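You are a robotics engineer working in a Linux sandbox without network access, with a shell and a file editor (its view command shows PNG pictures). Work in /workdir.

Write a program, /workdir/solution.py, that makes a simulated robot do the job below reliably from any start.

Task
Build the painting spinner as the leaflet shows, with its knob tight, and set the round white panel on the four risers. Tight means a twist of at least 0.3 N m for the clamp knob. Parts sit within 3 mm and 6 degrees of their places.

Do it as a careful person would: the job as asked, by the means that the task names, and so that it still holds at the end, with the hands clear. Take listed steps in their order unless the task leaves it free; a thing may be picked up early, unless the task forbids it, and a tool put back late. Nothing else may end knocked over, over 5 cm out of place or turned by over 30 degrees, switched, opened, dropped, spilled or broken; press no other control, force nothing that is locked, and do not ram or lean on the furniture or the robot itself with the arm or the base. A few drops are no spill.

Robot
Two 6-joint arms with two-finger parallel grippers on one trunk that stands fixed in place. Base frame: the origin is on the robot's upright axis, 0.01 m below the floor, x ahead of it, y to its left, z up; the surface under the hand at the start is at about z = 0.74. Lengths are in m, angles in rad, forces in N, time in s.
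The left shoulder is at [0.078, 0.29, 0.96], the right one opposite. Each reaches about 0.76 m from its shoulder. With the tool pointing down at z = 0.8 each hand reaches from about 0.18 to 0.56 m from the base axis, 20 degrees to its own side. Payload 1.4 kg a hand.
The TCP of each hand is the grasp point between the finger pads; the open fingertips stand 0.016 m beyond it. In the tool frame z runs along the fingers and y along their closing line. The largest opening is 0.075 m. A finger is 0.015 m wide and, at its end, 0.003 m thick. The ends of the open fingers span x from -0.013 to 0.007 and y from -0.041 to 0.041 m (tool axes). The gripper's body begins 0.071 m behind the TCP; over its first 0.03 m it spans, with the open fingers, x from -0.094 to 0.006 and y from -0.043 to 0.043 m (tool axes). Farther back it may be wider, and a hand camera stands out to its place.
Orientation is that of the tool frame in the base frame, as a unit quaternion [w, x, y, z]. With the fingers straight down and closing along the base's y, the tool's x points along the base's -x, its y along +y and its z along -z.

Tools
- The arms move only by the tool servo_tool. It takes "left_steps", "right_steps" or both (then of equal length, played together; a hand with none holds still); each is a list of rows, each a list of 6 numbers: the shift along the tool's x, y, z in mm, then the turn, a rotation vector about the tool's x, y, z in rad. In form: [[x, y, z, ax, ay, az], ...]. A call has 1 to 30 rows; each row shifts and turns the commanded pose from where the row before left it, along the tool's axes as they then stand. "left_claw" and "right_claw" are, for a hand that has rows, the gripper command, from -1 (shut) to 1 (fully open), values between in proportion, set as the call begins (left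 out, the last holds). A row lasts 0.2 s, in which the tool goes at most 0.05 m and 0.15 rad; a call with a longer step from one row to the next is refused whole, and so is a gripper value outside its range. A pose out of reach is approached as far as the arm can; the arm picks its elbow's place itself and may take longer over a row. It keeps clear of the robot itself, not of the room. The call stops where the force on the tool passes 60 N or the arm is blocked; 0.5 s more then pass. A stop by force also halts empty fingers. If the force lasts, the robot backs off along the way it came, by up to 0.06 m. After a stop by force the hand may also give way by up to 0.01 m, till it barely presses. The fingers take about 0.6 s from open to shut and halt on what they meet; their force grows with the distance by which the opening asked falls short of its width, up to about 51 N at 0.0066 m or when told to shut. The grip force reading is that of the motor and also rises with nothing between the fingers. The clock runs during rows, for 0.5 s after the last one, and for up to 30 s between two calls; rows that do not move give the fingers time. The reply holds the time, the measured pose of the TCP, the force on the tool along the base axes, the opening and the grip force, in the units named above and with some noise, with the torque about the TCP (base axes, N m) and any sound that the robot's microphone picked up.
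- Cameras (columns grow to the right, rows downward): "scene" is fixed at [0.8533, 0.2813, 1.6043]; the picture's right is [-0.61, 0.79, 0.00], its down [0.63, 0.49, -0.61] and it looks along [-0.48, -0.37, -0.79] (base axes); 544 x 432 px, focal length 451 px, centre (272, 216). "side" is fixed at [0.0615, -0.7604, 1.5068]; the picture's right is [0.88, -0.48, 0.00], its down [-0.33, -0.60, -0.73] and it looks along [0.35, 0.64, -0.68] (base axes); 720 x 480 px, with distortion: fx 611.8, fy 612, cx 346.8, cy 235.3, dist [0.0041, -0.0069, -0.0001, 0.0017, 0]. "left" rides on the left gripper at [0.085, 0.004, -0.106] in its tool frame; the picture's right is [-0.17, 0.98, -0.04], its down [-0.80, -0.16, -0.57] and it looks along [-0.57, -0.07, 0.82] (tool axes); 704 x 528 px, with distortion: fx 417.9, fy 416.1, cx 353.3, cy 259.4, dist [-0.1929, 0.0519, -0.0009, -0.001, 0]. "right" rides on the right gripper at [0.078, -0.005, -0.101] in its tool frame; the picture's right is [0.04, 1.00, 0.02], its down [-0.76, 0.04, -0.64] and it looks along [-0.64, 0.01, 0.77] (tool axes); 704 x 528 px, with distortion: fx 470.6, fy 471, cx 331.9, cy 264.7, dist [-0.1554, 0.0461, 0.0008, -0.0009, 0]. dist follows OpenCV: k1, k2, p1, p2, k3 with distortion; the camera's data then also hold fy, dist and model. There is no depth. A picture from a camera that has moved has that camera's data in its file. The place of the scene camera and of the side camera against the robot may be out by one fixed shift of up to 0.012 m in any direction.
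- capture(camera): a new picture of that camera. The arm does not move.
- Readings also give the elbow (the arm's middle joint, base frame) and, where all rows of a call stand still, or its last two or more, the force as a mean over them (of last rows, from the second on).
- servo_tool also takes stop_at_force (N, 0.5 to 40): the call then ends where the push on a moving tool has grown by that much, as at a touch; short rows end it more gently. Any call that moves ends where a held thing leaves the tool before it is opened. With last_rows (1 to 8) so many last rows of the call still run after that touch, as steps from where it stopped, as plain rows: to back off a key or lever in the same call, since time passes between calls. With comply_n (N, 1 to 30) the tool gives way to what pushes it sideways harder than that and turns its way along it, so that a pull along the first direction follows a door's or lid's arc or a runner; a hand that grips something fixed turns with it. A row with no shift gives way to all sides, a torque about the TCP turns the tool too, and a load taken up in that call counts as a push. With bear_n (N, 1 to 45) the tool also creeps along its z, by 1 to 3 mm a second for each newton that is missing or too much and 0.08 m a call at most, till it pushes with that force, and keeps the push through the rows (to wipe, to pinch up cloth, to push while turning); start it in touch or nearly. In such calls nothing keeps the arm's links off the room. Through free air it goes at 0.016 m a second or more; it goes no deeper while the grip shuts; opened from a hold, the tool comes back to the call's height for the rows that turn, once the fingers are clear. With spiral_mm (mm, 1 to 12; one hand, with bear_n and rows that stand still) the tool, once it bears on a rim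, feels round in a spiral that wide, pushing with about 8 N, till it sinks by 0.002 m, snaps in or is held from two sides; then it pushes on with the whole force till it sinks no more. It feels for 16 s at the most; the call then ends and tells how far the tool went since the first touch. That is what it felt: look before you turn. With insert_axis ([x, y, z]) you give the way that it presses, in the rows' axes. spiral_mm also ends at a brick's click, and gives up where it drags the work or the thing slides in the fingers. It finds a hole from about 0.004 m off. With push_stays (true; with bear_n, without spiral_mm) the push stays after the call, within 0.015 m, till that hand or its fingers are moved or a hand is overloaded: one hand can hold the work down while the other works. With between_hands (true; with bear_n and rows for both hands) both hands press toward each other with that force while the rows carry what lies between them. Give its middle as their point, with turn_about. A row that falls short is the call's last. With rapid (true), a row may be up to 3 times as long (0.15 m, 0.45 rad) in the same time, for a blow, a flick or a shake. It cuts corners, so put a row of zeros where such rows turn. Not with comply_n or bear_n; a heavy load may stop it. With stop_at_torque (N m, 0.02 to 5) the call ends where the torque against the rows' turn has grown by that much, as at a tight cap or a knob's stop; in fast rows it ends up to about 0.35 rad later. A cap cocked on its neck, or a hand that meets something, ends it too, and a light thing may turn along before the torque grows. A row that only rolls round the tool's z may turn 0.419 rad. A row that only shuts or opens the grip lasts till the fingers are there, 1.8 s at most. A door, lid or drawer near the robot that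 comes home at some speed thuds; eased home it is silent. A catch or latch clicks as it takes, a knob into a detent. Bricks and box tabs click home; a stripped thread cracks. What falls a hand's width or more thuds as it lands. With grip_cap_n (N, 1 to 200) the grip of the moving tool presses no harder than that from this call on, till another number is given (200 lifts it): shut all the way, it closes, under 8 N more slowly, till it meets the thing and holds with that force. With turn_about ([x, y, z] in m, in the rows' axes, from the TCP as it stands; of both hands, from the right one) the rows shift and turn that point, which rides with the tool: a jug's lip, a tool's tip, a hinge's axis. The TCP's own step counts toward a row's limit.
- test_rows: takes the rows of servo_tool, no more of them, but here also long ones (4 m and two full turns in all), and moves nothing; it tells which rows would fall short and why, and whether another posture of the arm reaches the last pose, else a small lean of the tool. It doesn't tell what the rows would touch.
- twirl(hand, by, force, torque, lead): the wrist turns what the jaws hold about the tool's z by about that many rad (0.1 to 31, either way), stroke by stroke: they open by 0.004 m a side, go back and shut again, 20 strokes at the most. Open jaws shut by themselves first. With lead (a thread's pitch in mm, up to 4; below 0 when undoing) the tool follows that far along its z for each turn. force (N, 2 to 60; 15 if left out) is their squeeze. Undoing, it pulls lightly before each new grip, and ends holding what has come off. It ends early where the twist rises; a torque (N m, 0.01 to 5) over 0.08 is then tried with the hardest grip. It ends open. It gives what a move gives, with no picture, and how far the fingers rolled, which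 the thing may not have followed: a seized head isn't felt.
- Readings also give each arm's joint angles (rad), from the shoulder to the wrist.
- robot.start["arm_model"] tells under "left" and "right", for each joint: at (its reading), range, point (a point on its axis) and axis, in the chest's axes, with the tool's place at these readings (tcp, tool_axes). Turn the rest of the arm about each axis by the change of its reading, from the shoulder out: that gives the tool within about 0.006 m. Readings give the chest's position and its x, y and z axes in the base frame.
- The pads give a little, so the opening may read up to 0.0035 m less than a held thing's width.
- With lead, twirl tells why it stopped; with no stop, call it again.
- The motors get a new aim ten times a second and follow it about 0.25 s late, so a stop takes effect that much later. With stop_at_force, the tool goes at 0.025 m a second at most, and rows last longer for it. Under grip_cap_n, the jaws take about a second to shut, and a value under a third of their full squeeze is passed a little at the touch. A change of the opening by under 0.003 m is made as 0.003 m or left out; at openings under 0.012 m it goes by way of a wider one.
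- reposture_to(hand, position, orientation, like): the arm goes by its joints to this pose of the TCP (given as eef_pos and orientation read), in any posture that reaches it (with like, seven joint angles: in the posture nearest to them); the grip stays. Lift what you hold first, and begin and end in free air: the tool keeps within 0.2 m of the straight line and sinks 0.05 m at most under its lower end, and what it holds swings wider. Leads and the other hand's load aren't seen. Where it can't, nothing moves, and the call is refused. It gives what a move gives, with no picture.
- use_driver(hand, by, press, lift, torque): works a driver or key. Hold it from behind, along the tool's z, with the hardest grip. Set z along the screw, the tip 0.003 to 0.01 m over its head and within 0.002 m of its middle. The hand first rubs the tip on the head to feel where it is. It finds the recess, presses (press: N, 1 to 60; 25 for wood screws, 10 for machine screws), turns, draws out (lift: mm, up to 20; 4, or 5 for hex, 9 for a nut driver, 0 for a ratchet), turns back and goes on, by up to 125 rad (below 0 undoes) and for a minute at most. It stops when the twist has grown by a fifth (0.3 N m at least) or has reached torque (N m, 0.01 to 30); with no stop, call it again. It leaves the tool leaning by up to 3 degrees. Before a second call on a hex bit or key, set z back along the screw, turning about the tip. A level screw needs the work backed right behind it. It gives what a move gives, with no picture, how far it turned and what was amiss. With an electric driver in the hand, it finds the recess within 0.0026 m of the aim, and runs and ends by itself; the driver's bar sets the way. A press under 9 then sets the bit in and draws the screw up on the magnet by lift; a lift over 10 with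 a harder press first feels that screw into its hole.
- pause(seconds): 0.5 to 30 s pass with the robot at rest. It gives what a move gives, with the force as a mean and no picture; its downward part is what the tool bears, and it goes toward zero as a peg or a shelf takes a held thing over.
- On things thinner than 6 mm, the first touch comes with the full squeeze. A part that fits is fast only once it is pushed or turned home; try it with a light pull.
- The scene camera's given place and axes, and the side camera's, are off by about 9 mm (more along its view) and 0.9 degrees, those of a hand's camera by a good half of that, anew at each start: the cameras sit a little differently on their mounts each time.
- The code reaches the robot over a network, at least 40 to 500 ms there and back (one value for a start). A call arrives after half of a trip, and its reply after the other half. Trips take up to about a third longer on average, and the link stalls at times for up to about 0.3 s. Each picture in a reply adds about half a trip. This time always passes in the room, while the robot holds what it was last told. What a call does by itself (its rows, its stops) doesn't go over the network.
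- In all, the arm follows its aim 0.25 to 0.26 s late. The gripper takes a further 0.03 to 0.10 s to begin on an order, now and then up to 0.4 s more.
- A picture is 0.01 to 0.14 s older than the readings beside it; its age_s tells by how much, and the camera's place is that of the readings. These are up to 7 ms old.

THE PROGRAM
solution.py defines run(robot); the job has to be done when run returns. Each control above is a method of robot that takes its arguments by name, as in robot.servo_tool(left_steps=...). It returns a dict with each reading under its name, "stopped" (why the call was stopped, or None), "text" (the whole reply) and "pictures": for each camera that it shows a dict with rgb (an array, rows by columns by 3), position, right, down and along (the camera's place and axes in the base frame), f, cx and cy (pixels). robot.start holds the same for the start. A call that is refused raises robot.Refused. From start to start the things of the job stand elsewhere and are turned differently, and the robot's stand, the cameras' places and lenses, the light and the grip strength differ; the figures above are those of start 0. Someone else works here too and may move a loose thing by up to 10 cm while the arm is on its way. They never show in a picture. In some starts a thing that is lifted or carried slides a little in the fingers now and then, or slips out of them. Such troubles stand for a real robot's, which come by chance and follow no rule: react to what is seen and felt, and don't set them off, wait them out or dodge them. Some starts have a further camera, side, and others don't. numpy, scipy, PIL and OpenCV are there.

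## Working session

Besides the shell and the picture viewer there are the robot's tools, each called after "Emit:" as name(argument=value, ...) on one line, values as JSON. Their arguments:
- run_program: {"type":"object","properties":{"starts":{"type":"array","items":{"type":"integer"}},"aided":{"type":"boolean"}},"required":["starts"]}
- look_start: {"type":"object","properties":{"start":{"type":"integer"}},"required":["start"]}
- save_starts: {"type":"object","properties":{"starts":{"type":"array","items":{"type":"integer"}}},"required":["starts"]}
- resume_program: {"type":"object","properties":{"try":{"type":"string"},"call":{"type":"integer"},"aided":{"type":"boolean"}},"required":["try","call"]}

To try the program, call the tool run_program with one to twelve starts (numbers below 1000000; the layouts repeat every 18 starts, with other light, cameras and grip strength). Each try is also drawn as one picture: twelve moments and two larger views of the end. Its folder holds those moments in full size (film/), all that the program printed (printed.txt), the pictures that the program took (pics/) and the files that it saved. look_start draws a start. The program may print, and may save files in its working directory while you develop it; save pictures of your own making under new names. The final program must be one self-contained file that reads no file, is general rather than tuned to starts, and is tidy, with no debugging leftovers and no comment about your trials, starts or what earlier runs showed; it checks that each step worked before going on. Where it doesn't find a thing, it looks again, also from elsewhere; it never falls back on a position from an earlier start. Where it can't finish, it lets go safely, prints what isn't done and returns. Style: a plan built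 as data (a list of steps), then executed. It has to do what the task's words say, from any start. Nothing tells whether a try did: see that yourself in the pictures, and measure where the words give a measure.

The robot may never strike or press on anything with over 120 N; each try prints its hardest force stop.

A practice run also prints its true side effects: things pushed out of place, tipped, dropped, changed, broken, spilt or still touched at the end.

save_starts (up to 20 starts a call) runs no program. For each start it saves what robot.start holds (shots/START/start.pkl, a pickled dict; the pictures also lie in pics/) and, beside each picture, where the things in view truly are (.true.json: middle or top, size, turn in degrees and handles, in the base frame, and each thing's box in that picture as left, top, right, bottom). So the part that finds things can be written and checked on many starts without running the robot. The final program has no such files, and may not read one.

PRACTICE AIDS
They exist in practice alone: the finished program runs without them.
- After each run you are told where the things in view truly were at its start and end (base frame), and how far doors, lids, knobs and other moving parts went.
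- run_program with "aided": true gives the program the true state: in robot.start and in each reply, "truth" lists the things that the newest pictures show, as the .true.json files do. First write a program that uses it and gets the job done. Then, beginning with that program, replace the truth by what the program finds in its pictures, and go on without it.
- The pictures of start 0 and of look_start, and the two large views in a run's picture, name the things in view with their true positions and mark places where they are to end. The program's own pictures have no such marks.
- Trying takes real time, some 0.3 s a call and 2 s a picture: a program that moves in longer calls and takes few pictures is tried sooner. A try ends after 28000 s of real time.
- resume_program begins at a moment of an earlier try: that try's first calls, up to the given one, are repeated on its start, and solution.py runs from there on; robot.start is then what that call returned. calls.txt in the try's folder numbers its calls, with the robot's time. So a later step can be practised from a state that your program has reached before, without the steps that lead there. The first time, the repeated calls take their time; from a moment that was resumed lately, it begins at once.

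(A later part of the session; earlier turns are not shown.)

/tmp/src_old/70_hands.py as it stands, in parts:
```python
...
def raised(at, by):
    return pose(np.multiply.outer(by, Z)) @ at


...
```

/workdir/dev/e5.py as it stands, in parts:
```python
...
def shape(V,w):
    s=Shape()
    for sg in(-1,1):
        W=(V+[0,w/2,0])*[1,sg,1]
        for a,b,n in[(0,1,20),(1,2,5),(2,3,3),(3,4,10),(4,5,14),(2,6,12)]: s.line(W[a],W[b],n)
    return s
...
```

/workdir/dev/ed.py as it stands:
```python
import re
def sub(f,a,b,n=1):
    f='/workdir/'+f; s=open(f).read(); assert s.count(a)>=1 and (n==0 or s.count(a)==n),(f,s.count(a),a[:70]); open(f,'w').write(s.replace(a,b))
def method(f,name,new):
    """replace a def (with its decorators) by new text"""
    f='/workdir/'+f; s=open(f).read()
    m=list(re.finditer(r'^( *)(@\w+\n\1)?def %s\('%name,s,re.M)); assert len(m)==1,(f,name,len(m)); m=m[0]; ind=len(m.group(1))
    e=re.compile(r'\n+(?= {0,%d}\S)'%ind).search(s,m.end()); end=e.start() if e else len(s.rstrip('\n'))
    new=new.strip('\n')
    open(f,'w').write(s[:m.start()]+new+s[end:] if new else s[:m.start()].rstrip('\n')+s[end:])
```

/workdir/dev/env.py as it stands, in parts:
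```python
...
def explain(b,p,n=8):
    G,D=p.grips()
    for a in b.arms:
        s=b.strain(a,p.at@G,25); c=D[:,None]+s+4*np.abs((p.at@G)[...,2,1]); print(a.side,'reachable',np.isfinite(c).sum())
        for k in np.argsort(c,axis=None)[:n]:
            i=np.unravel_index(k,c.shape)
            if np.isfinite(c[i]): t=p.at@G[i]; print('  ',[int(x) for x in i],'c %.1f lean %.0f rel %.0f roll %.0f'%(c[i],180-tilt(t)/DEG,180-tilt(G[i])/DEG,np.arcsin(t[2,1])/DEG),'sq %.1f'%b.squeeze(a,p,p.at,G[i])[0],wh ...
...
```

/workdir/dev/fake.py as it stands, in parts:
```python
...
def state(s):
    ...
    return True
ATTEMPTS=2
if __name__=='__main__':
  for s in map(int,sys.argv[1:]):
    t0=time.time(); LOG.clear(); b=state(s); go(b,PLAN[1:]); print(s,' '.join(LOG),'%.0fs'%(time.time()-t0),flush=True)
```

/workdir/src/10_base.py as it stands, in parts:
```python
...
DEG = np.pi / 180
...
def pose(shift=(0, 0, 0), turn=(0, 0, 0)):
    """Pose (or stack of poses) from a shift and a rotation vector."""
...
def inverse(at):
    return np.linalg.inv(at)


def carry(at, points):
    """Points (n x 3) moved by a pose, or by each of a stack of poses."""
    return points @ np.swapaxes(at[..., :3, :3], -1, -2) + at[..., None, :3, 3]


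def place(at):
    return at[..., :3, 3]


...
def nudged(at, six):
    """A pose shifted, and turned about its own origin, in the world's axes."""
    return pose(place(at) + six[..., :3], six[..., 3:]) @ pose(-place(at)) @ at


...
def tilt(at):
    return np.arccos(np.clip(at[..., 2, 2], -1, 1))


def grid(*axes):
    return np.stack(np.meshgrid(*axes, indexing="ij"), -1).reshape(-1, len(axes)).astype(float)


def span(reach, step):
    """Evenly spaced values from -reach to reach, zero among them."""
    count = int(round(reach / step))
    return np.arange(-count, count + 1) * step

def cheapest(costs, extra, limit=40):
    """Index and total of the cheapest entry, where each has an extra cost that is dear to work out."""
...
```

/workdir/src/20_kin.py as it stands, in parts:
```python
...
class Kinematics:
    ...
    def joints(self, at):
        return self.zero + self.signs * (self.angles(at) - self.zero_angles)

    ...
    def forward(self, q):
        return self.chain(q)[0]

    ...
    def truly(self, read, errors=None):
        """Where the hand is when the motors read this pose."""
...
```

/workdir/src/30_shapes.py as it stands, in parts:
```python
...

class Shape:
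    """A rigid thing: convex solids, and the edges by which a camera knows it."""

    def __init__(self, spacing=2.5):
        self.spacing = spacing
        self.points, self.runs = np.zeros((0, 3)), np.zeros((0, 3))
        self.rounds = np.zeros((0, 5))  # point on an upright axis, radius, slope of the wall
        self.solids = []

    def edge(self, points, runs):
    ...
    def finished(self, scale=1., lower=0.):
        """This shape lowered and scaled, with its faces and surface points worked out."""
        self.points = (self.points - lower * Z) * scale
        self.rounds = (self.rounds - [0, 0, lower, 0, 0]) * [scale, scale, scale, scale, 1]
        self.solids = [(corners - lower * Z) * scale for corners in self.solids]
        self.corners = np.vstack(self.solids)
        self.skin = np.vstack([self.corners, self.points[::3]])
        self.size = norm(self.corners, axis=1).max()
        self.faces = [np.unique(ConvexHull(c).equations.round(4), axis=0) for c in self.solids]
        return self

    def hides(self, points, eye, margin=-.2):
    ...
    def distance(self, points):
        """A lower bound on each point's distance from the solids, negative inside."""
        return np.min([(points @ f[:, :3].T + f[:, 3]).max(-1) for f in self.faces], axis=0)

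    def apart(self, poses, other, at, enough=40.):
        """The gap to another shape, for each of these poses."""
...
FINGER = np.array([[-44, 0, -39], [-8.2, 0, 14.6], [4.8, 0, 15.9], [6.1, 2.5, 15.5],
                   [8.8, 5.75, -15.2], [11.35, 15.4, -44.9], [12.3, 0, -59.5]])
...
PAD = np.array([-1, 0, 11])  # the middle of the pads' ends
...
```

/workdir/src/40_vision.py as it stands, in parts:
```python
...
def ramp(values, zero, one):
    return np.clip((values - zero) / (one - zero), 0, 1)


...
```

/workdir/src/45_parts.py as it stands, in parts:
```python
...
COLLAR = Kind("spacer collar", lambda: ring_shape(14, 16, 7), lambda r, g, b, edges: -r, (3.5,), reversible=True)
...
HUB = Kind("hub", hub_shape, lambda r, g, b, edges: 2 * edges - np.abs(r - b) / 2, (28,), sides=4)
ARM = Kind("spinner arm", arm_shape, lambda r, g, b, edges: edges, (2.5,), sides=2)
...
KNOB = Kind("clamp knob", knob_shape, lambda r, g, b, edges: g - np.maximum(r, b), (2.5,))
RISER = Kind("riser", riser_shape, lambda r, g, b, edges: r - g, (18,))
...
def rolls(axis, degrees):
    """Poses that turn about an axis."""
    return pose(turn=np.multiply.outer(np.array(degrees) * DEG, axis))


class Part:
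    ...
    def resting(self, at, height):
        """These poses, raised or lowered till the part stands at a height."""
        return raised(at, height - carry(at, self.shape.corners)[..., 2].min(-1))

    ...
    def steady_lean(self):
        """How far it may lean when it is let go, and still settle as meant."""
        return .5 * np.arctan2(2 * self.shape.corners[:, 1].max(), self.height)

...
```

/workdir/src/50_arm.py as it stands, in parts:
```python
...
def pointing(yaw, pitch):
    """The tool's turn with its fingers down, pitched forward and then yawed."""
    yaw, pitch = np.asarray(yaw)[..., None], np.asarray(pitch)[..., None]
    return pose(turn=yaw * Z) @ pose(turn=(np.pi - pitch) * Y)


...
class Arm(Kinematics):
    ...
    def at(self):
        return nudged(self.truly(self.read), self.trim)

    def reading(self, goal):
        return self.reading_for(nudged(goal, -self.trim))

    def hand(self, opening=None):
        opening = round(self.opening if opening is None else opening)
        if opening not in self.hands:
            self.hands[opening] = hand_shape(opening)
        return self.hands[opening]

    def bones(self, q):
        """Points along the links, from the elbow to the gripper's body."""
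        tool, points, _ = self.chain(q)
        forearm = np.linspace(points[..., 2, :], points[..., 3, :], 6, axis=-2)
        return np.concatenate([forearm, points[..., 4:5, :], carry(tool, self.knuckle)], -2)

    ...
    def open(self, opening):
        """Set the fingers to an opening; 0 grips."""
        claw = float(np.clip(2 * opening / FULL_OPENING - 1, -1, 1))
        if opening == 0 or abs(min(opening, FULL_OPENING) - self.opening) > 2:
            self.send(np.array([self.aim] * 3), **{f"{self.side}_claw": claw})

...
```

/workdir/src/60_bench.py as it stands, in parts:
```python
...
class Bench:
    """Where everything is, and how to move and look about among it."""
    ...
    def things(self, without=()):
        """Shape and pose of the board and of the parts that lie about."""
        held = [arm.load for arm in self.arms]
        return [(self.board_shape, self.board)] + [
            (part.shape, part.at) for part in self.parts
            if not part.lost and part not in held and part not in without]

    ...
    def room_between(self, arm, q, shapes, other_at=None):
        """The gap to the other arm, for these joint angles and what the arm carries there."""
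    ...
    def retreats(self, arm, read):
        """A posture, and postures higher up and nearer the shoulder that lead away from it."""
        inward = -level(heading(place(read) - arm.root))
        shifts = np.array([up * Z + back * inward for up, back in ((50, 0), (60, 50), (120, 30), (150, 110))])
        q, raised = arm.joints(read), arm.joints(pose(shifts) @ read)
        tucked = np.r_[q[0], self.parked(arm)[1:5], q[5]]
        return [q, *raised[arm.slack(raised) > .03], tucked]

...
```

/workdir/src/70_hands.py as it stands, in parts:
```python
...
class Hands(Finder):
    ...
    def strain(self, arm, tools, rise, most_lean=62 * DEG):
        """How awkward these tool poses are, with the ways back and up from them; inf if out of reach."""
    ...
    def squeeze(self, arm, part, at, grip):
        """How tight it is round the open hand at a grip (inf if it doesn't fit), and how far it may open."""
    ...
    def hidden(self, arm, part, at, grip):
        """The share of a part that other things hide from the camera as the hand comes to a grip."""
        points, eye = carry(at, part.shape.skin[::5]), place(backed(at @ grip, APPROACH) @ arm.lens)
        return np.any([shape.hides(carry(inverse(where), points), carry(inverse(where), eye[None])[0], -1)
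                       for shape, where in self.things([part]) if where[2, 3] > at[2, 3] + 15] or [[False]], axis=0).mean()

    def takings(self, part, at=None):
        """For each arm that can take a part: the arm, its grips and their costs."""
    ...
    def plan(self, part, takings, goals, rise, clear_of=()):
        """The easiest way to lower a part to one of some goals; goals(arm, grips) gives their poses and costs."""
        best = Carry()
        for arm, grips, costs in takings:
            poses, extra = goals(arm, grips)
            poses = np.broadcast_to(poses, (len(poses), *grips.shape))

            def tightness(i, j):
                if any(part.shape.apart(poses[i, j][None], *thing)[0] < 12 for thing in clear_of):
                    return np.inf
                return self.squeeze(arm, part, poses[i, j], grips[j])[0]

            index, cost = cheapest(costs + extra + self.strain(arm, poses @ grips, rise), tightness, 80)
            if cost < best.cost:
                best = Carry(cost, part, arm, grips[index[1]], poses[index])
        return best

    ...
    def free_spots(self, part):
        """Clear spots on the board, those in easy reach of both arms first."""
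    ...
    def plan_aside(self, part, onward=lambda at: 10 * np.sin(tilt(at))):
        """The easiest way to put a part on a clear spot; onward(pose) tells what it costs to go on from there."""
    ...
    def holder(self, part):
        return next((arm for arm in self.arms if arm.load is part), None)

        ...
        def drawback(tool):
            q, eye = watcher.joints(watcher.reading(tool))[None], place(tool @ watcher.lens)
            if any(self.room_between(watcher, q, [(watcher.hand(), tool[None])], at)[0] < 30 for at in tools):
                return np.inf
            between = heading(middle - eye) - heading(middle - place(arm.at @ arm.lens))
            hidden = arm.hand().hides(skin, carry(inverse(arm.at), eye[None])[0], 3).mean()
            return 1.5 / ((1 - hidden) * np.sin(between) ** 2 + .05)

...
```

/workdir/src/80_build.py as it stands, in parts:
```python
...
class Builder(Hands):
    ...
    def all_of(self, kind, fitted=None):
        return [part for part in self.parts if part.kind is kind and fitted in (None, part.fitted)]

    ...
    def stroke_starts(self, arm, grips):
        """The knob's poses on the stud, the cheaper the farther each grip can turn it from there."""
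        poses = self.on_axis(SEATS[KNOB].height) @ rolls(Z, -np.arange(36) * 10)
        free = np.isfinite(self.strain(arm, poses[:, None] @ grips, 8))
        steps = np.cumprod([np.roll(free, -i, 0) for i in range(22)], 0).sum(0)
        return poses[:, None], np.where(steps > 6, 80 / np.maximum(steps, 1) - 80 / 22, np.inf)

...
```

```bash
cd /workdir/dev; export OMP_NUM_THREADS=1; python z5.py 2>&1 | cut -c1-150; python fake.py 3 8 9 4 26 >/tmp/o1 2>&1 & python fake.py 1 12 34 27 > /tmp/o2 2>&1; wait; cat /tmp/o1 /tmp/o2 | grep -v "^Could\|^ *$"
```

```text
[[-148.0, 173.0], [-88.0, 118.0], [2.0, 175.0], [-88.0, 88.0], [2.0, 178.0], [-118.0, 118.0]] (np.float64(263.97657107009167), np.float64(252.32992323
lens [[80.0, -7.0, -99.0], [78.0, -2.0, -92.0], [86.0, -6.0, -102.0], [81.0, 2.0, -112.0], [90.0, -2.0, -116.0], [87.0, -3.0, -107.0], [84.0, -5.0, -1
== 4 [[181.35 284.19  -8.42]]
left 1028
   turn,pitch,tips,off [ 0. 45.  9.  4.] slack 0.10 room 7.3 
   turn,pitch,tips,off [ 0. 46.  9.  4.] slack 0.14 room 7.3 
   turn,pitch,tips,off [ 0. 47.  9.  4.] slack 0.16 room 7.0 
   turn,pitch,tips,off [ 0. 48.  9.  4.] slack 0.19 room 6.7 
== 22 [[181.6  284.19  -8.42]]
left 1811
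   turn,pitch,tips,off [ 0. 40.  9.  4.] slack 0.10 room 7.4 
   turn,pitch,tips,off [ 0. 41.  9.  4.] slack 0.13 room 7.4 
   turn,pitch,tips,off [ 0. 42.  9.  4.] slack 0.16 room 7.4 
   turn,pitch,tips,off [ 0. 43.  9.  4.] slack 0.19 room 7.4 
== 3 [[-196.24  321.27   -8.14]]
right 1200
   turn,pitch,tips,off [315. -20.   9.  -4.] slack 0.03 room -0.4 board hand[-0.  2. 16. 11. 32.]
   turn,pitch,tips,off [315. -24.   9.  -4.] slack 0.04 room -0.5 board hand[-1.  3. 16. 11. 31.]
   turn,pitch,tips,off [315. -28.   9.  -4.] slack 0.05 room -1.2 board hand[-1.  3. 16. 10. 29.]
   turn,pitch,tips,off [320. -28.   9.  -4.] slack 0.03 room -1.2 board hand[-1.  3. 17. 10. 29.]
left 8861
   turn,pitch,tips,off [  0. -20.   9.  -4.] slack 0.71 room 3.9 
   turn,pitch,tips,off [  5. -20.   9.  -4.] slack 0.70 room 3.6 
   turn,pitch,tips,off [  0. -24.   9.  -4.] slack 0.73 room 3.5 
   turn,pitch,tips,off [  5. -24.   9.  -4.] slack 0.73 room 3.5 
== 12 [[ 33.5  450.05  -9.79]]
left 2261
   turn,pitch,tips,off [60. 42.  6.  4.] slack 0.09 room 1.9 board hand[ 2.  7. 15.  5. 20.]
   turn,pitch,tips,off [60. 40.  6.  4.] slack 0.05 room 1.9 board hand[ 2.  7. 15.  6. 20.]
   turn,pitch,tips,off [60. 44.  6.  4.] slack 0.13 room 1.8 board hand[ 2.  7. 15.  5. 19.]
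   turn,pitch,tips,off [60. 40.  4.  4.] slack 0.06 room 1.3 board hand[ 1.  6. 13.  4. 19.]
3 knob:l0.1/0/0 ASIDE(0>0) 
  !! there is no way to take the spacer collar ['fit_part', 'fetch', 'make_way']
  !! there is no way to take the spacer collar ['fit_part', 'fetch', 'make_way']
 FAILED put the spacer collar on the spindle 18s
8 coll:r2.1/16/32 bear:l3.3/40/40 shie:l3.4/40/40 
  !! there is no way to take the hub ['fit_part', 'fetch', 'make_way']
  !! there is no way to take the hub ['fit_part', 'fetch', 'make_way']
 FAILED put the hub on the spindle 6s
9 
  !! there is no way to take the spacer collar ['fit_part', 'fetch', 'make_way']
  !! there is no way to take the spacer collar ['fit_part', 'fetch', 'make_way']
 FAILED put the spacer collar on the spindle 1s
4 coll:l2.6/40/40 bear:l2.4/40/40 shie:l2.6/40/40 hub:l2.9/40/40 arm:r1.5/24/24 arm:r1.9/24/24 wash:l4.5/40/40 knob:l16.3/48/48 br10 rise:r0.9/16/16 rise:r1.1/24/24 rise:r3.5/40/40 spin-30 rise:r3.8/40/40 pan0.7 32s
26 coll:r0.8/13/24 bear:l2.6/40/40 shie:l2.6/40/40 
  !! there is no way to take the hub ['fit_part', 'fetch', 'make_way']
  !! there is no way to take the hub ['fit_part', 'fetch', 'make_way']
 FAILED put the hub on the spindle 6s
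1 coll:l0.8/16/16 bear:r0.4/16/16 shie:l3.7/23/48 hub:l1.0/24/24 arm:r1.0/0/0 arm:r0.8/8/8 wash:r2.5/24/24 knob:l4.5/32/32 br14 rise:r0.0/0/0 rise:r0.6/8/8 rise:r1.6/16/16 
  !! the right arm has no clear way ['insert', 'hover', 'travel']
 rise:r0.2/16/16 rise:r2.6/40/40 spin-15 pan3.0 40s
12 coll:l5.3/48/48 knob:l0.7/16/16 ASIDE(0>0) knob:l1.0/24/24 ASIDE(0>0) knob:l1.1/24/24 ASIDE(0>0) knob:l1.0/24/24 ASIDE(0>0) knob:l1.1/24/24 ASIDE(0>0) 
  !! there is no way to bring the ball bearing to its place ['fit_part', 'fetch']
 knob:l1.2/24/24 ASIDE(0>0) knob:l1.1/16/16 ASIDE(0>0) knob:l1.1/24/24 ASIDE(0>0) knob:l1.3/24/24 ASIDE(0>0) knob:l1.2/24/24 ASIDE(0>0) 
  !! there is no way to bring the ball bearing to its place ['fit_part', 'fetch']
 FAILED put the ball bearing on the collar 27s
34 coll:r2.4/40/40 bear:r0.0/0/0 shie:r0.0/0/0 hub:r1.0/24/24 arm:r6.8/0/78 arm:l1.0/59/48 
  !! there is no way to take the spinner arm ['fit_part', 'fetch', 'make_way']
  !! there is no way to take the spinner arm ['fit_part', 'fetch', 'make_way']
 FAILED lay the other arm across it, notch down 13s
27 
  !! there is no way to take the spacer collar ['fit_part', 'fetch', 'make_way']
  !! there is no way to take the spacer collar ['fit_part', 'fetch', 'make_way']
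 FAILED put the spacer collar on the spindle 1s
```

```bash
cd /workdir/dev; cat > z3.py <<'E'
from fake import *
for s in (9,8):
    b=state(s); p=b.all_of(HUB)[0]; print('==',s,place(p.at),[(a.side,len(g),c.min()) for a,g,c in b.takings(p)], p.steady_lean()/DEG)
    print(np.array(b.free_spots(p)).round()); print(b.plan_aside(p).cost)
    c=b.all_of(COLLAR)[0]; print([(o.kind.name,o.shape.apart(o.at[None], c.shape, c.at, 200.)[0].round()) for o in b.parts])
    explain(b,p,4)
E
OMP_NUM_THREADS=1 python z3.py
```

```text
== 9 [597.68 159.77 783.76] [('left', 5, np.float64(1.0533545921551133))] 19.993443122482095
[]
inf
[('foot', np.float64(200.0)), ('riser', np.float64(200.0)), ('riser', np.float64(200.0)), ('riser', np.float64(200.0)), ('riser', np.float64(200.0)), ('washer', np.float64(145.0)), ('panel', np.float64(200.0)), ('clamp knob', np.float64(200.0)), ('drip shield', np.float64(200.0)), ('ball bearing', np.float64(200.0)), ('spinner arm', np.float64(61.0)), ('spinner arm', np.float64(142.0)), ('hub', np.float64(19.0)), ('spacer collar', np.float64(0.0))]
right reachable 0
left reachable 5
   [15, 3] c 1.1 lean 32 rel 32 roll 0 sq 0.0 
   [14, 3] c 1.5 lean 24 rel 24 roll 0 sq 0.0 
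   [16, 3] c 1.6 lean 40 rel 40 roll 0 sq 0.0 
   [17, 3] c 2.4 lean 48 rel 48 roll 0 sq 0.0 
== 8 [570.23 373.23 759.52] [('left', 4, np.float64(4.56742929750256))] 19.993443122482095
[]
inf
[('foot', np.float64(8.0)), ('riser', np.float64(173.0)), ('riser', np.float64(194.0)), ('riser', np.float64(200.0)), ('riser', np.float64(200.0)), ('washer', np.float64(188.0)), ('panel', np.float64(200.0)), ('clamp knob', np.float64(200.0)), ('drip shield', np.float64(200.0)), ('ball bearing', np.float64(200.0)), ('spinner arm', np.float64(123.0)), ('spinner arm', np.float64(17.0)), ('hub', np.float64(200.0)), ('spacer collar', np.float64(0.0))]
right reachable 0
left reachable 4
   [1, 1] c 4.6 lean 4 rel 80 roll 0 sq 0.0 
   [2, 1] c 4.9 lean 4 rel 72 roll 0 sq 0.0 
   [0, 1] c 5.1 lean 12 rel 88 roll 0 sq 0.0 
   [22, 3] c 7.0 lean 12 rel 88 roll -0 sq 0.0 
```

```bash
cd /workdir; grep -n "def free_spots" -A 14 src/70_hands.py; grep -n "def free_spots" src/*.py
```

```text
100:    def free_spots(self, part):
101-        """Clear spots on the board, those in easy reach of both arms first."""
102-        spots = carry(self.board, self.scale * grid(np.arange(-135, 120, 15), np.arange(-60, 390, 15), [0]))
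103-        room = np.min([shape.distance(carry(inverse(at), spots + 8 * Z)) for shape, at in self.things([part])[1:]]
104-                      + [norm(spots - self.on_board(WASHER_PEG), axis=1) - 15], axis=0) - min(part.shape.size, 30)
105-        reach = np.max([norm((spots - arm.root)[:, :2], axis=1) for arm in self.arms], axis=0)
106-        chosen = []
107-        for i in np.argsort(reach + 4 * (45 - room).clip(0) + 2 * (320 - spots[:, 0]).clip(0)):
108-            if room[i] > 15 and all(norm(spots[i] - other) > 50 for other in chosen):
109-                chosen.append(spots[i])
110-        return chosen[:10]
111-
112-    def plan_aside(self, part, onward=lambda at: 10 * np.sin(tilt(at))):
113-        """The easiest way to put a part on a clear spot; onward(pose) tells what it costs to go on from there."""
114-        def goals(arm, grips):
src/70_hands.py:100:    def free_spots(self, part):
```

```bash
cd /workdir/dev; cat > z3.py <<'E'
from fake import *
b=state(9); part=b.all_of(HUB)[0]; self=b
spots = carry(self.board, self.scale * grid(np.arange(-135, 120, 15), np.arange(-60, 390, 15), [0]))
R=[shape.distance(carry(inverse(at), spots + 8 * Z)) for shape, at in self.things([part])[1:]]
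print([(r.min().round(),r.max().round()) for r in R], np.min(R,0).max(), len(b.free_spots(part)),len(b.free_spots(b.all_of(KNOB)[0])),part.shape.size)
E
OMP_NUM_THREADS=1 python z3.py
```

```text
[(np.float64(-2.0), np.float64(41.0)), (np.float64(60.0), np.float64(507.0)), (np.float64(61.0), np.float64(487.0)), (np.float64(60.0), np.float64(479.0)), (np.float64(61.0), np.float64(491.0)), (np.float64(6.0), np.float64(352.0)), (np.float64(133.0), np.float64(577.0)), (np.float64(7.0), np.float64(86.0)), (np.float64(23.0), np.float64(484.0)), (np.float64(-4.0), np.float64(377.0)), (np.float64(-5.0), np.float64(276.0)), (np.float64(-5.0), np.float64(265.0)), (np.float64(39.0), np.float64(435.0))] 39.402567410550915 0 4 38.796505493681956
```

```bash
cd /workdir; python - <<'E'
exec(open('dev/ed.py').read())
sub('src/30_shapes.py','''        self.faces = [np.unique(ConvexHull(c).equations.round(4), axis=0) for c in self.solids]
        return self
''','''        self.faces = [bounding_planes(corners) for corners in self.solids]
        return self
''')
sub('src/30_shapes.py','''class Shape:
''','''def bounding_planes(corners):
    """The faces of a convex solid and of the box round it, each as outward normal and offset."""
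    normals = np.vstack([np.eye(3), -np.eye(3)])
    box = np.c_[normals, -(corners @ normals.T).max(0)]
    return np.unique(np.vstack([ConvexHull(corners).equations, box]).round(4), axis=0)


class Shape:
''')
method('src/45_parts.py','grips','''
    def grips(self, shallow=False):
        """Poses of the tool in this part's frame, those in a row alike but for a turn; and each row's drawback.

        Shallow grips take the part by its upper rim, with the fingers' lowest corners.
        """
        faces = (0, 90, 180, 270) if self.kind is ARM else (0,) if self.kind in (HUB, RISER) else (0, 180)
        offsets = (-70, -48, 48, 70) if self.kind is ARM else (0,)
        face, pitch, offset, tips = grid(faces, span(88, 8), offsets, self.kind.tips).T
        tools = pose(offset[:, None] * X) @ pointing(0 * pitch, pitch * DEG) @ pose(-PAD)
        if shallow:
            tools = pose(np.outer(pitch.clip(-16, 0) / 5, X)) @ tools
        tools = raised(tools, tips * self.scale + 4.5 * shallow - carry(tools, FINGER[1:3])[..., 2].min(1))
        tools = inverse(self.resting(rolls(X, face), 0)) @ tools
        turns = rolls(Z, np.arange(self.kind.sides) * 360 / self.kind.sides)
        return turns @ tools[:, None], (pitch / 40) ** 2 + np.abs(offset) / 100 + tips - tips[0] + 3 * shallow
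''')
method('src/70_hands.py','takings','''
    def takings(self, part, at=None, shallow=False):
        """For each arm that can take a part: the arm, its grips and their costs."""
        if at is None and self.holder(part):
            return [(self.holder(part), self.holder(part).grip[None], np.zeros(1))]
        at, (grips, drawbacks), found = part.at if at is None else at, part.grips(shallow), []
        for arm in self.arms:
            costs = drawbacks[:, None] + self.strain(arm, at @ grips, 25) + 4 * np.abs((at @ grips)[..., 2, 1])
            choices = []
            for row, row_costs in zip(grips, costs):
                index, cost = cheapest(row_costs, lambda i: self.squeeze(arm, part, at, row[i])[0])
                if index:
                    choices.append((row[index], cost + 3 * self.hidden(arm, part, at, row[index])))
            if choices:
                found.append((arm, *map(np.array, zip(*choices))))
        return found if found or shallow or part.kind not in (COLLAR, KNOB) else self.takings(part, at, True)
''')
E
cd dev; export OMP_NUM_THREADS=1; python fake.py 3 8 9 26 >/tmp/o1 2>&1 & python fake.py 1 14 27 21 > /tmp/o2 2>&1; wait; cat /tmp/o1 /tmp/o2 | grep -v "^Could\|^ *$"
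```

```text
3 coll:l5.0/16/16 bear:r0.0/0/0 shie:l2.1/10/32 hub:l0.6/16/16 arm:l1.4/8/8 arm:l0.8/16/16 wash:l2.1/24/24 knob:l2.5/24/24 br16 rise:r0.0/0/0 rise:r0.4/0/0 rise:l2.0/24/24 rise:r3.1/16/16 pan3.3 
  !! the right arm has no clear way ['lay_panel', 'travel']
  !! the right arm has no clear way ['lay_panel', 'travel']
 FAILED lay the panel on the risers 42s
Traceback (most recent call last):
  File "/workdir/dev/fake.py", line 60, in <module>
    t0=time.time(); LOG.clear(); b=state(s); go(b,PLAN[1:]); print(s,' '.join(LOG),'%.0fs'%(time.time()-t0),flush=True)
                                             ~~^^^^^^^^^^^^
  File "/workdir/dev/fake.py", line 55, in go
    if not carry_out(b,*st): LOG.append('FAILED '+st[0]); return False
           ~~~~~~~~~^^^^^^^
  File "90_run", line 28, in carry_out
    _sa=Hands.set_aside
                ^^^^^^^
  File "/workdir/src/80_build.py", line 415, in screw_on_knob
    goal[:3, 3] = place(self.on_axis(SEATS[KNOB].height))
    ~~~~^^^^^^^
ValueError: assignment destination is read-only
1 coll:l0.8/16/16 bear:r0.4/16/16 shie:l3.7/23/48 hub:l1.0/24/24 arm:r0.6/0/0 arm:r0.8/8/8 wash:r2.5/24/24 knob:l3.8/32/32 br14 rise:r0.0/0/0 rise:r0.6/8/8 rise:r1.6/16/16 
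  !! the right arm has no clear way ['insert', 'hover', 'travel']
 rise:r0.2/16/16 rise:r2.6/40/40 spin-15 pan3.0 33s
14 coll:l5.0/35/56 bear:l1.5/32/32 shie:l1.6/32/32 hub:l1.9/32/32 arm:r0.8/8/8 arm:l1.5/24/24 wash:l3.1/32/32 knob:l8.4/36/56 br13 rise:r0.1/0/0 rise:r0.3/0/0 rise:r1.5/32/32 rise:r3.6/40/40 pan1.0 38s
27 hub:l1.2/24/24 ASIDE(0>0) coll:l7.4/42/32 ASIDE(16>0) coll:r0.3/0/0 bear:r0.7/16/16 shie:l3.6/48/48 hub:r1.6/32/32 arm:r0.6/8/8 arm:r0.9/16/16 wash:r2.8/32/32 knob:r1.6/8/8 br19 rise:r0.1/0/0 rise:r0.2/0/0 rise:r1.7/32/32 rise:r3.1/32/32 pan0.3 28s
21 coll:l8.3/16/16 bear:r0.0/0/0 shie:l2.1/17/40 hub:l0.6/16/16 arm:l1.4/8/8 arm:l0.8/16/16 wash:l2.5/24/24 knob:l2.5/24/24 br16 rise:r0.0/0/0 rise:r0.5/0/0 rise:l2.3/24/24 rise:r2.8/16/16 spin-15 pan3.3 
  !! the right arm has no clear way ['lay_panel', 'travel']
  !! the right arm has no clear way ['lay_panel', 'travel']
 FAILED lay the panel on the risers 40s
```

```bash
cd /workdir; grep -h "take clamp\|brace" runs/0{19,20}_start2/trace.txt; python - <<'E'
exec(open('dev/ed.py').read())
sub('src/70_hands.py','grips[index[1]], poses[index])','grips[index[1]], poses[index].copy())')
sub('src/80_build.py','''        return poses[:, None], np.where(steps > 6, 80 / np.maximum(steps, 1) - 80 / 22, np.inf)''',
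'''        slant = 8 * ramp(np.pi - tilt(grips), 30 * DEG, 60 * DEG)
        return poses[:, None], np.where(steps > 6, 80 / np.maximum(steps, 1) - 80 / 22 + slant, np.inf)''')
sub('dev/fake.py','ATTEMPTS=2','''ATTEMPTS=2
_tr=Bench.travel
def parts_room(b,a,q):
    tools=nudged(a.truly(a.forward(q)),a.trim); sh=[('hand',a.hand(),tools)]+([('load',a.load.shape,tools@inverse(a.grip))] if a.load else []); o={}
    for n,s,w in [('board',b.board_shape,b.board),('room',b.room_shape,b.board),('trunk',b.TRUNK,np.eye(4))]+[(p.kind.name,p.shape,p.at) for p in b.parts if p is not a.load]:
        for m,h,P in sh: o[m,n]=np.minimum(o.get((m,n),99),h.apart(P,s,w))
        if n!='trunk': o['wrist',n]=np.minimum(o.get(('wrist',n),99),s.distance(carry(inverse(w),a.bones(q)[:,-3:])).min(1)-42)
    o['other','']=b.room_between(a,q,[x[1:] for x in sh])
    return {k:v.round().astype(int).tolist() for k,v in o.items() if v.min()<12}
def tr(b,a,goal):
    try: return _tr(b,a,goal)
    except Trouble:
        if os.environ.get('W'): print('from',place(a.at).round(),(a.joints(a.aim)/DEG).round(),'to',place(goal).round(),(a.joints(a.reading(goal))/DEG).round(),[len(b.retreats(a,x)) for x in (a.aim,a.reading(goal))],parts_room(b,a,np.linspace(a.joints(a.aim),a.joints(a.reading(goal)),12)))
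        raise
Bench.travel=tr''')
E
cd dev; export OMP_NUM_THREADS=1 W=1; python fake.py 8 3 >/tmp/o1 2>&1 & python fake.py 1 9 > /tmp/o2 2>&1; wait; cat /tmp/o1 /tmp/o2 | grep -v "^Could\|^ *$"
```

```text
309 t491 take clamp knob right 6.34 lean 24.00 24.00
329 t536 take clamp knob right 6.80 lean 24.00 24.00
348 t576 take clamp knob right 5.92 lean 24.00 24.00
367 t616 take clamp knob right 6.28 lean 24.00 24.00
386 t656 take clamp knob right 7.55 lean 24.00 24.00
405 t695 take clamp knob right 6.83 lean 24.00 24.00
309 t0 take clamp knob right 6.72 lean 24.00 24.00
333 t536 brace 12 14 149.04 -30.00 70.00
8 coll:r2.1/16/32 bear:l3.3/40/40 shie:l3.4/40/40 hub:l7.8/4/0 ASIDE(80>76) hub:r2.4/36/40 arm:r2.0/24/24 arm:r1.9/24/24 wash:r3.1/32/32 knob:l2.3/0/0 ASIDE(0>0) knob:r2.2/16/16 br16 
  !! OUT OF REACH -0.10 ['push', 'sweep', 'send']
 br17 
  !! OUT OF REACH -0.10 ['push', 'sweep', 'send']
 FAILED screw the clamp knob tight 18s
from [ 359. -415.  868.] [-47.  53.  89.  83.  25. -45.] to [ 405. -114.  939.] [  5.  48.  80.  78.  12. -25.] [2, 2] {('load', 'riser'): [40, 40, 40, 38, 19, -3, -2, -6, -5, 0, 16, 7], ('load', 'washer'): [40, 40, 40, 40, 40, 40, 40, 17, 12, 23, 40, 40], ('load', 'clamp knob'): [40, 40, 40, 40, 40, 40, 40, 7, -1, 12, 27, 40], ('load', 'spinner arm'): [40, 40, 29, 12, -2, 0, 4, 7, 14, 23, 31, 40], ('load', 'hub'): [40, 40, 40, 40, 40, 40, 23, 11, 7, 22, 37, 40]}
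from [ 302. -342.  991.] [-10.  -4. 106.  69.  90.   0.] to [ 405. -114.  939.] [  5.  48.  80.  78.  12. -25.] [4, 2] {('load', 'riser'): [40, 40, 40, 40, 25, -6, -5, 9, 13, -1, 3, 7], ('load', 'washer'): [40, 40, 40, 40, 40, 40, 29, -3, 2, 26, 40, 40], ('load', 'clamp knob'): [40, 40, 40, 40, 40, 40, 23, -2, -6, 13, 30, 40], ('load', 'spinner arm'): [40, 40, 40, 25, -5, -5, -5, -3, -2, 14, 27, 40], ('load', 'hub'): [40, 40, 40, 40, 40, 40, 13, -5, 1, 24, 40, 40]}
3 coll:l5.0/16/16 bear:r0.0/0/0 shie:l2.1/10/32 hub:l0.6/16/16 arm:l1.4/8/8 arm:l0.8/16/16 wash:l2.1/24/24 knob:l2.5/24/24 br16 rise:r0.0/0/0 rise:r0.4/0/0 rise:l2.0/24/24 rise:r3.1/16/16 pan3.3 
  !! the right arm has no clear way ['lay_panel', 'tr', 'travel']
  !! the right arm has no clear way ['lay_panel', 'tr', 'travel']
 FAILED lay the panel on the risers 40s
from [ 392. -219.  804.] [ 9. 48. 83. 63. 86. 22.] to [421.  14. 901.] [ 52.  43.  68.  64. 107. -98.] [6, 4] {('hand', 'riser'): [17, 7, 8, 9, 15, 27, 39, 40, 40, 40, 40, 40], ('hand', 'washer'): [40, 40, 40, 32, 34, 26, 16, 11, 16, 27, 40, 40], ('load', 'washer'): [40, 40, 40, 40, 40, 40, 28, 15, 10, 23, 40, 40], ('hand', 'clamp knob'): [40, 40, 40, 31, 20, 20, 11, 7, 10, 15, 40, 40], ('load', 'clamp knob'): [40, 40, 40, 40, 40, 40, 19, 10, 9, 12, 40, 40], ('hand', 'spinner arm'): [15, 10, 10, 8, 12, 12, 4, -5, 0, 11, 21, 33], ('load', 'spinner arm'): [16, 15, 14, 13, 11, 14, 15, -7, -6, 5, 7, 20], ('hand', 'hub'): [40, 40, 34, 36, 26, 13, 7, 6, 5, 17, 36, 40], ('load', 'hub'): [40, 40, 40, 40, 40, 24, 8, 1, -1, 9, 33, 40]}
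1 coll:l0.8/16/16 bear:r0.4/16/16 shie:l3.7/23/48 hub:l1.0/24/24 arm:r0.6/0/0 arm:r0.8/8/8 wash:r2.5/24/24 knob:l4.4/32/32 br14 rise:r0.0/0/0 rise:r0.6/8/8 rise:r1.6/16/16 
  !! the right arm has no clear way ['hover', 'tr', 'travel']
 rise:r0.2/16/16 rise:r2.6/40/40 spin-15 pan3.0 32s
9 coll:l23.3/46/8 ASIDE(88>90) coll:r3.1/58/32 bear:r0.6/16/16 shie:r3.8/48/48 hub:l4.6/56/56 arm:r0.6/8/8 arm:r0.9/16/16 wash:r2.6/24/24 knob:r1.6/16/16 br19 rise:r0.1/0/0 rise:r0.4/0/0 rise:r1.6/32/32 spin-30 rise:r1.9/32/32 pan0.6 26s
```

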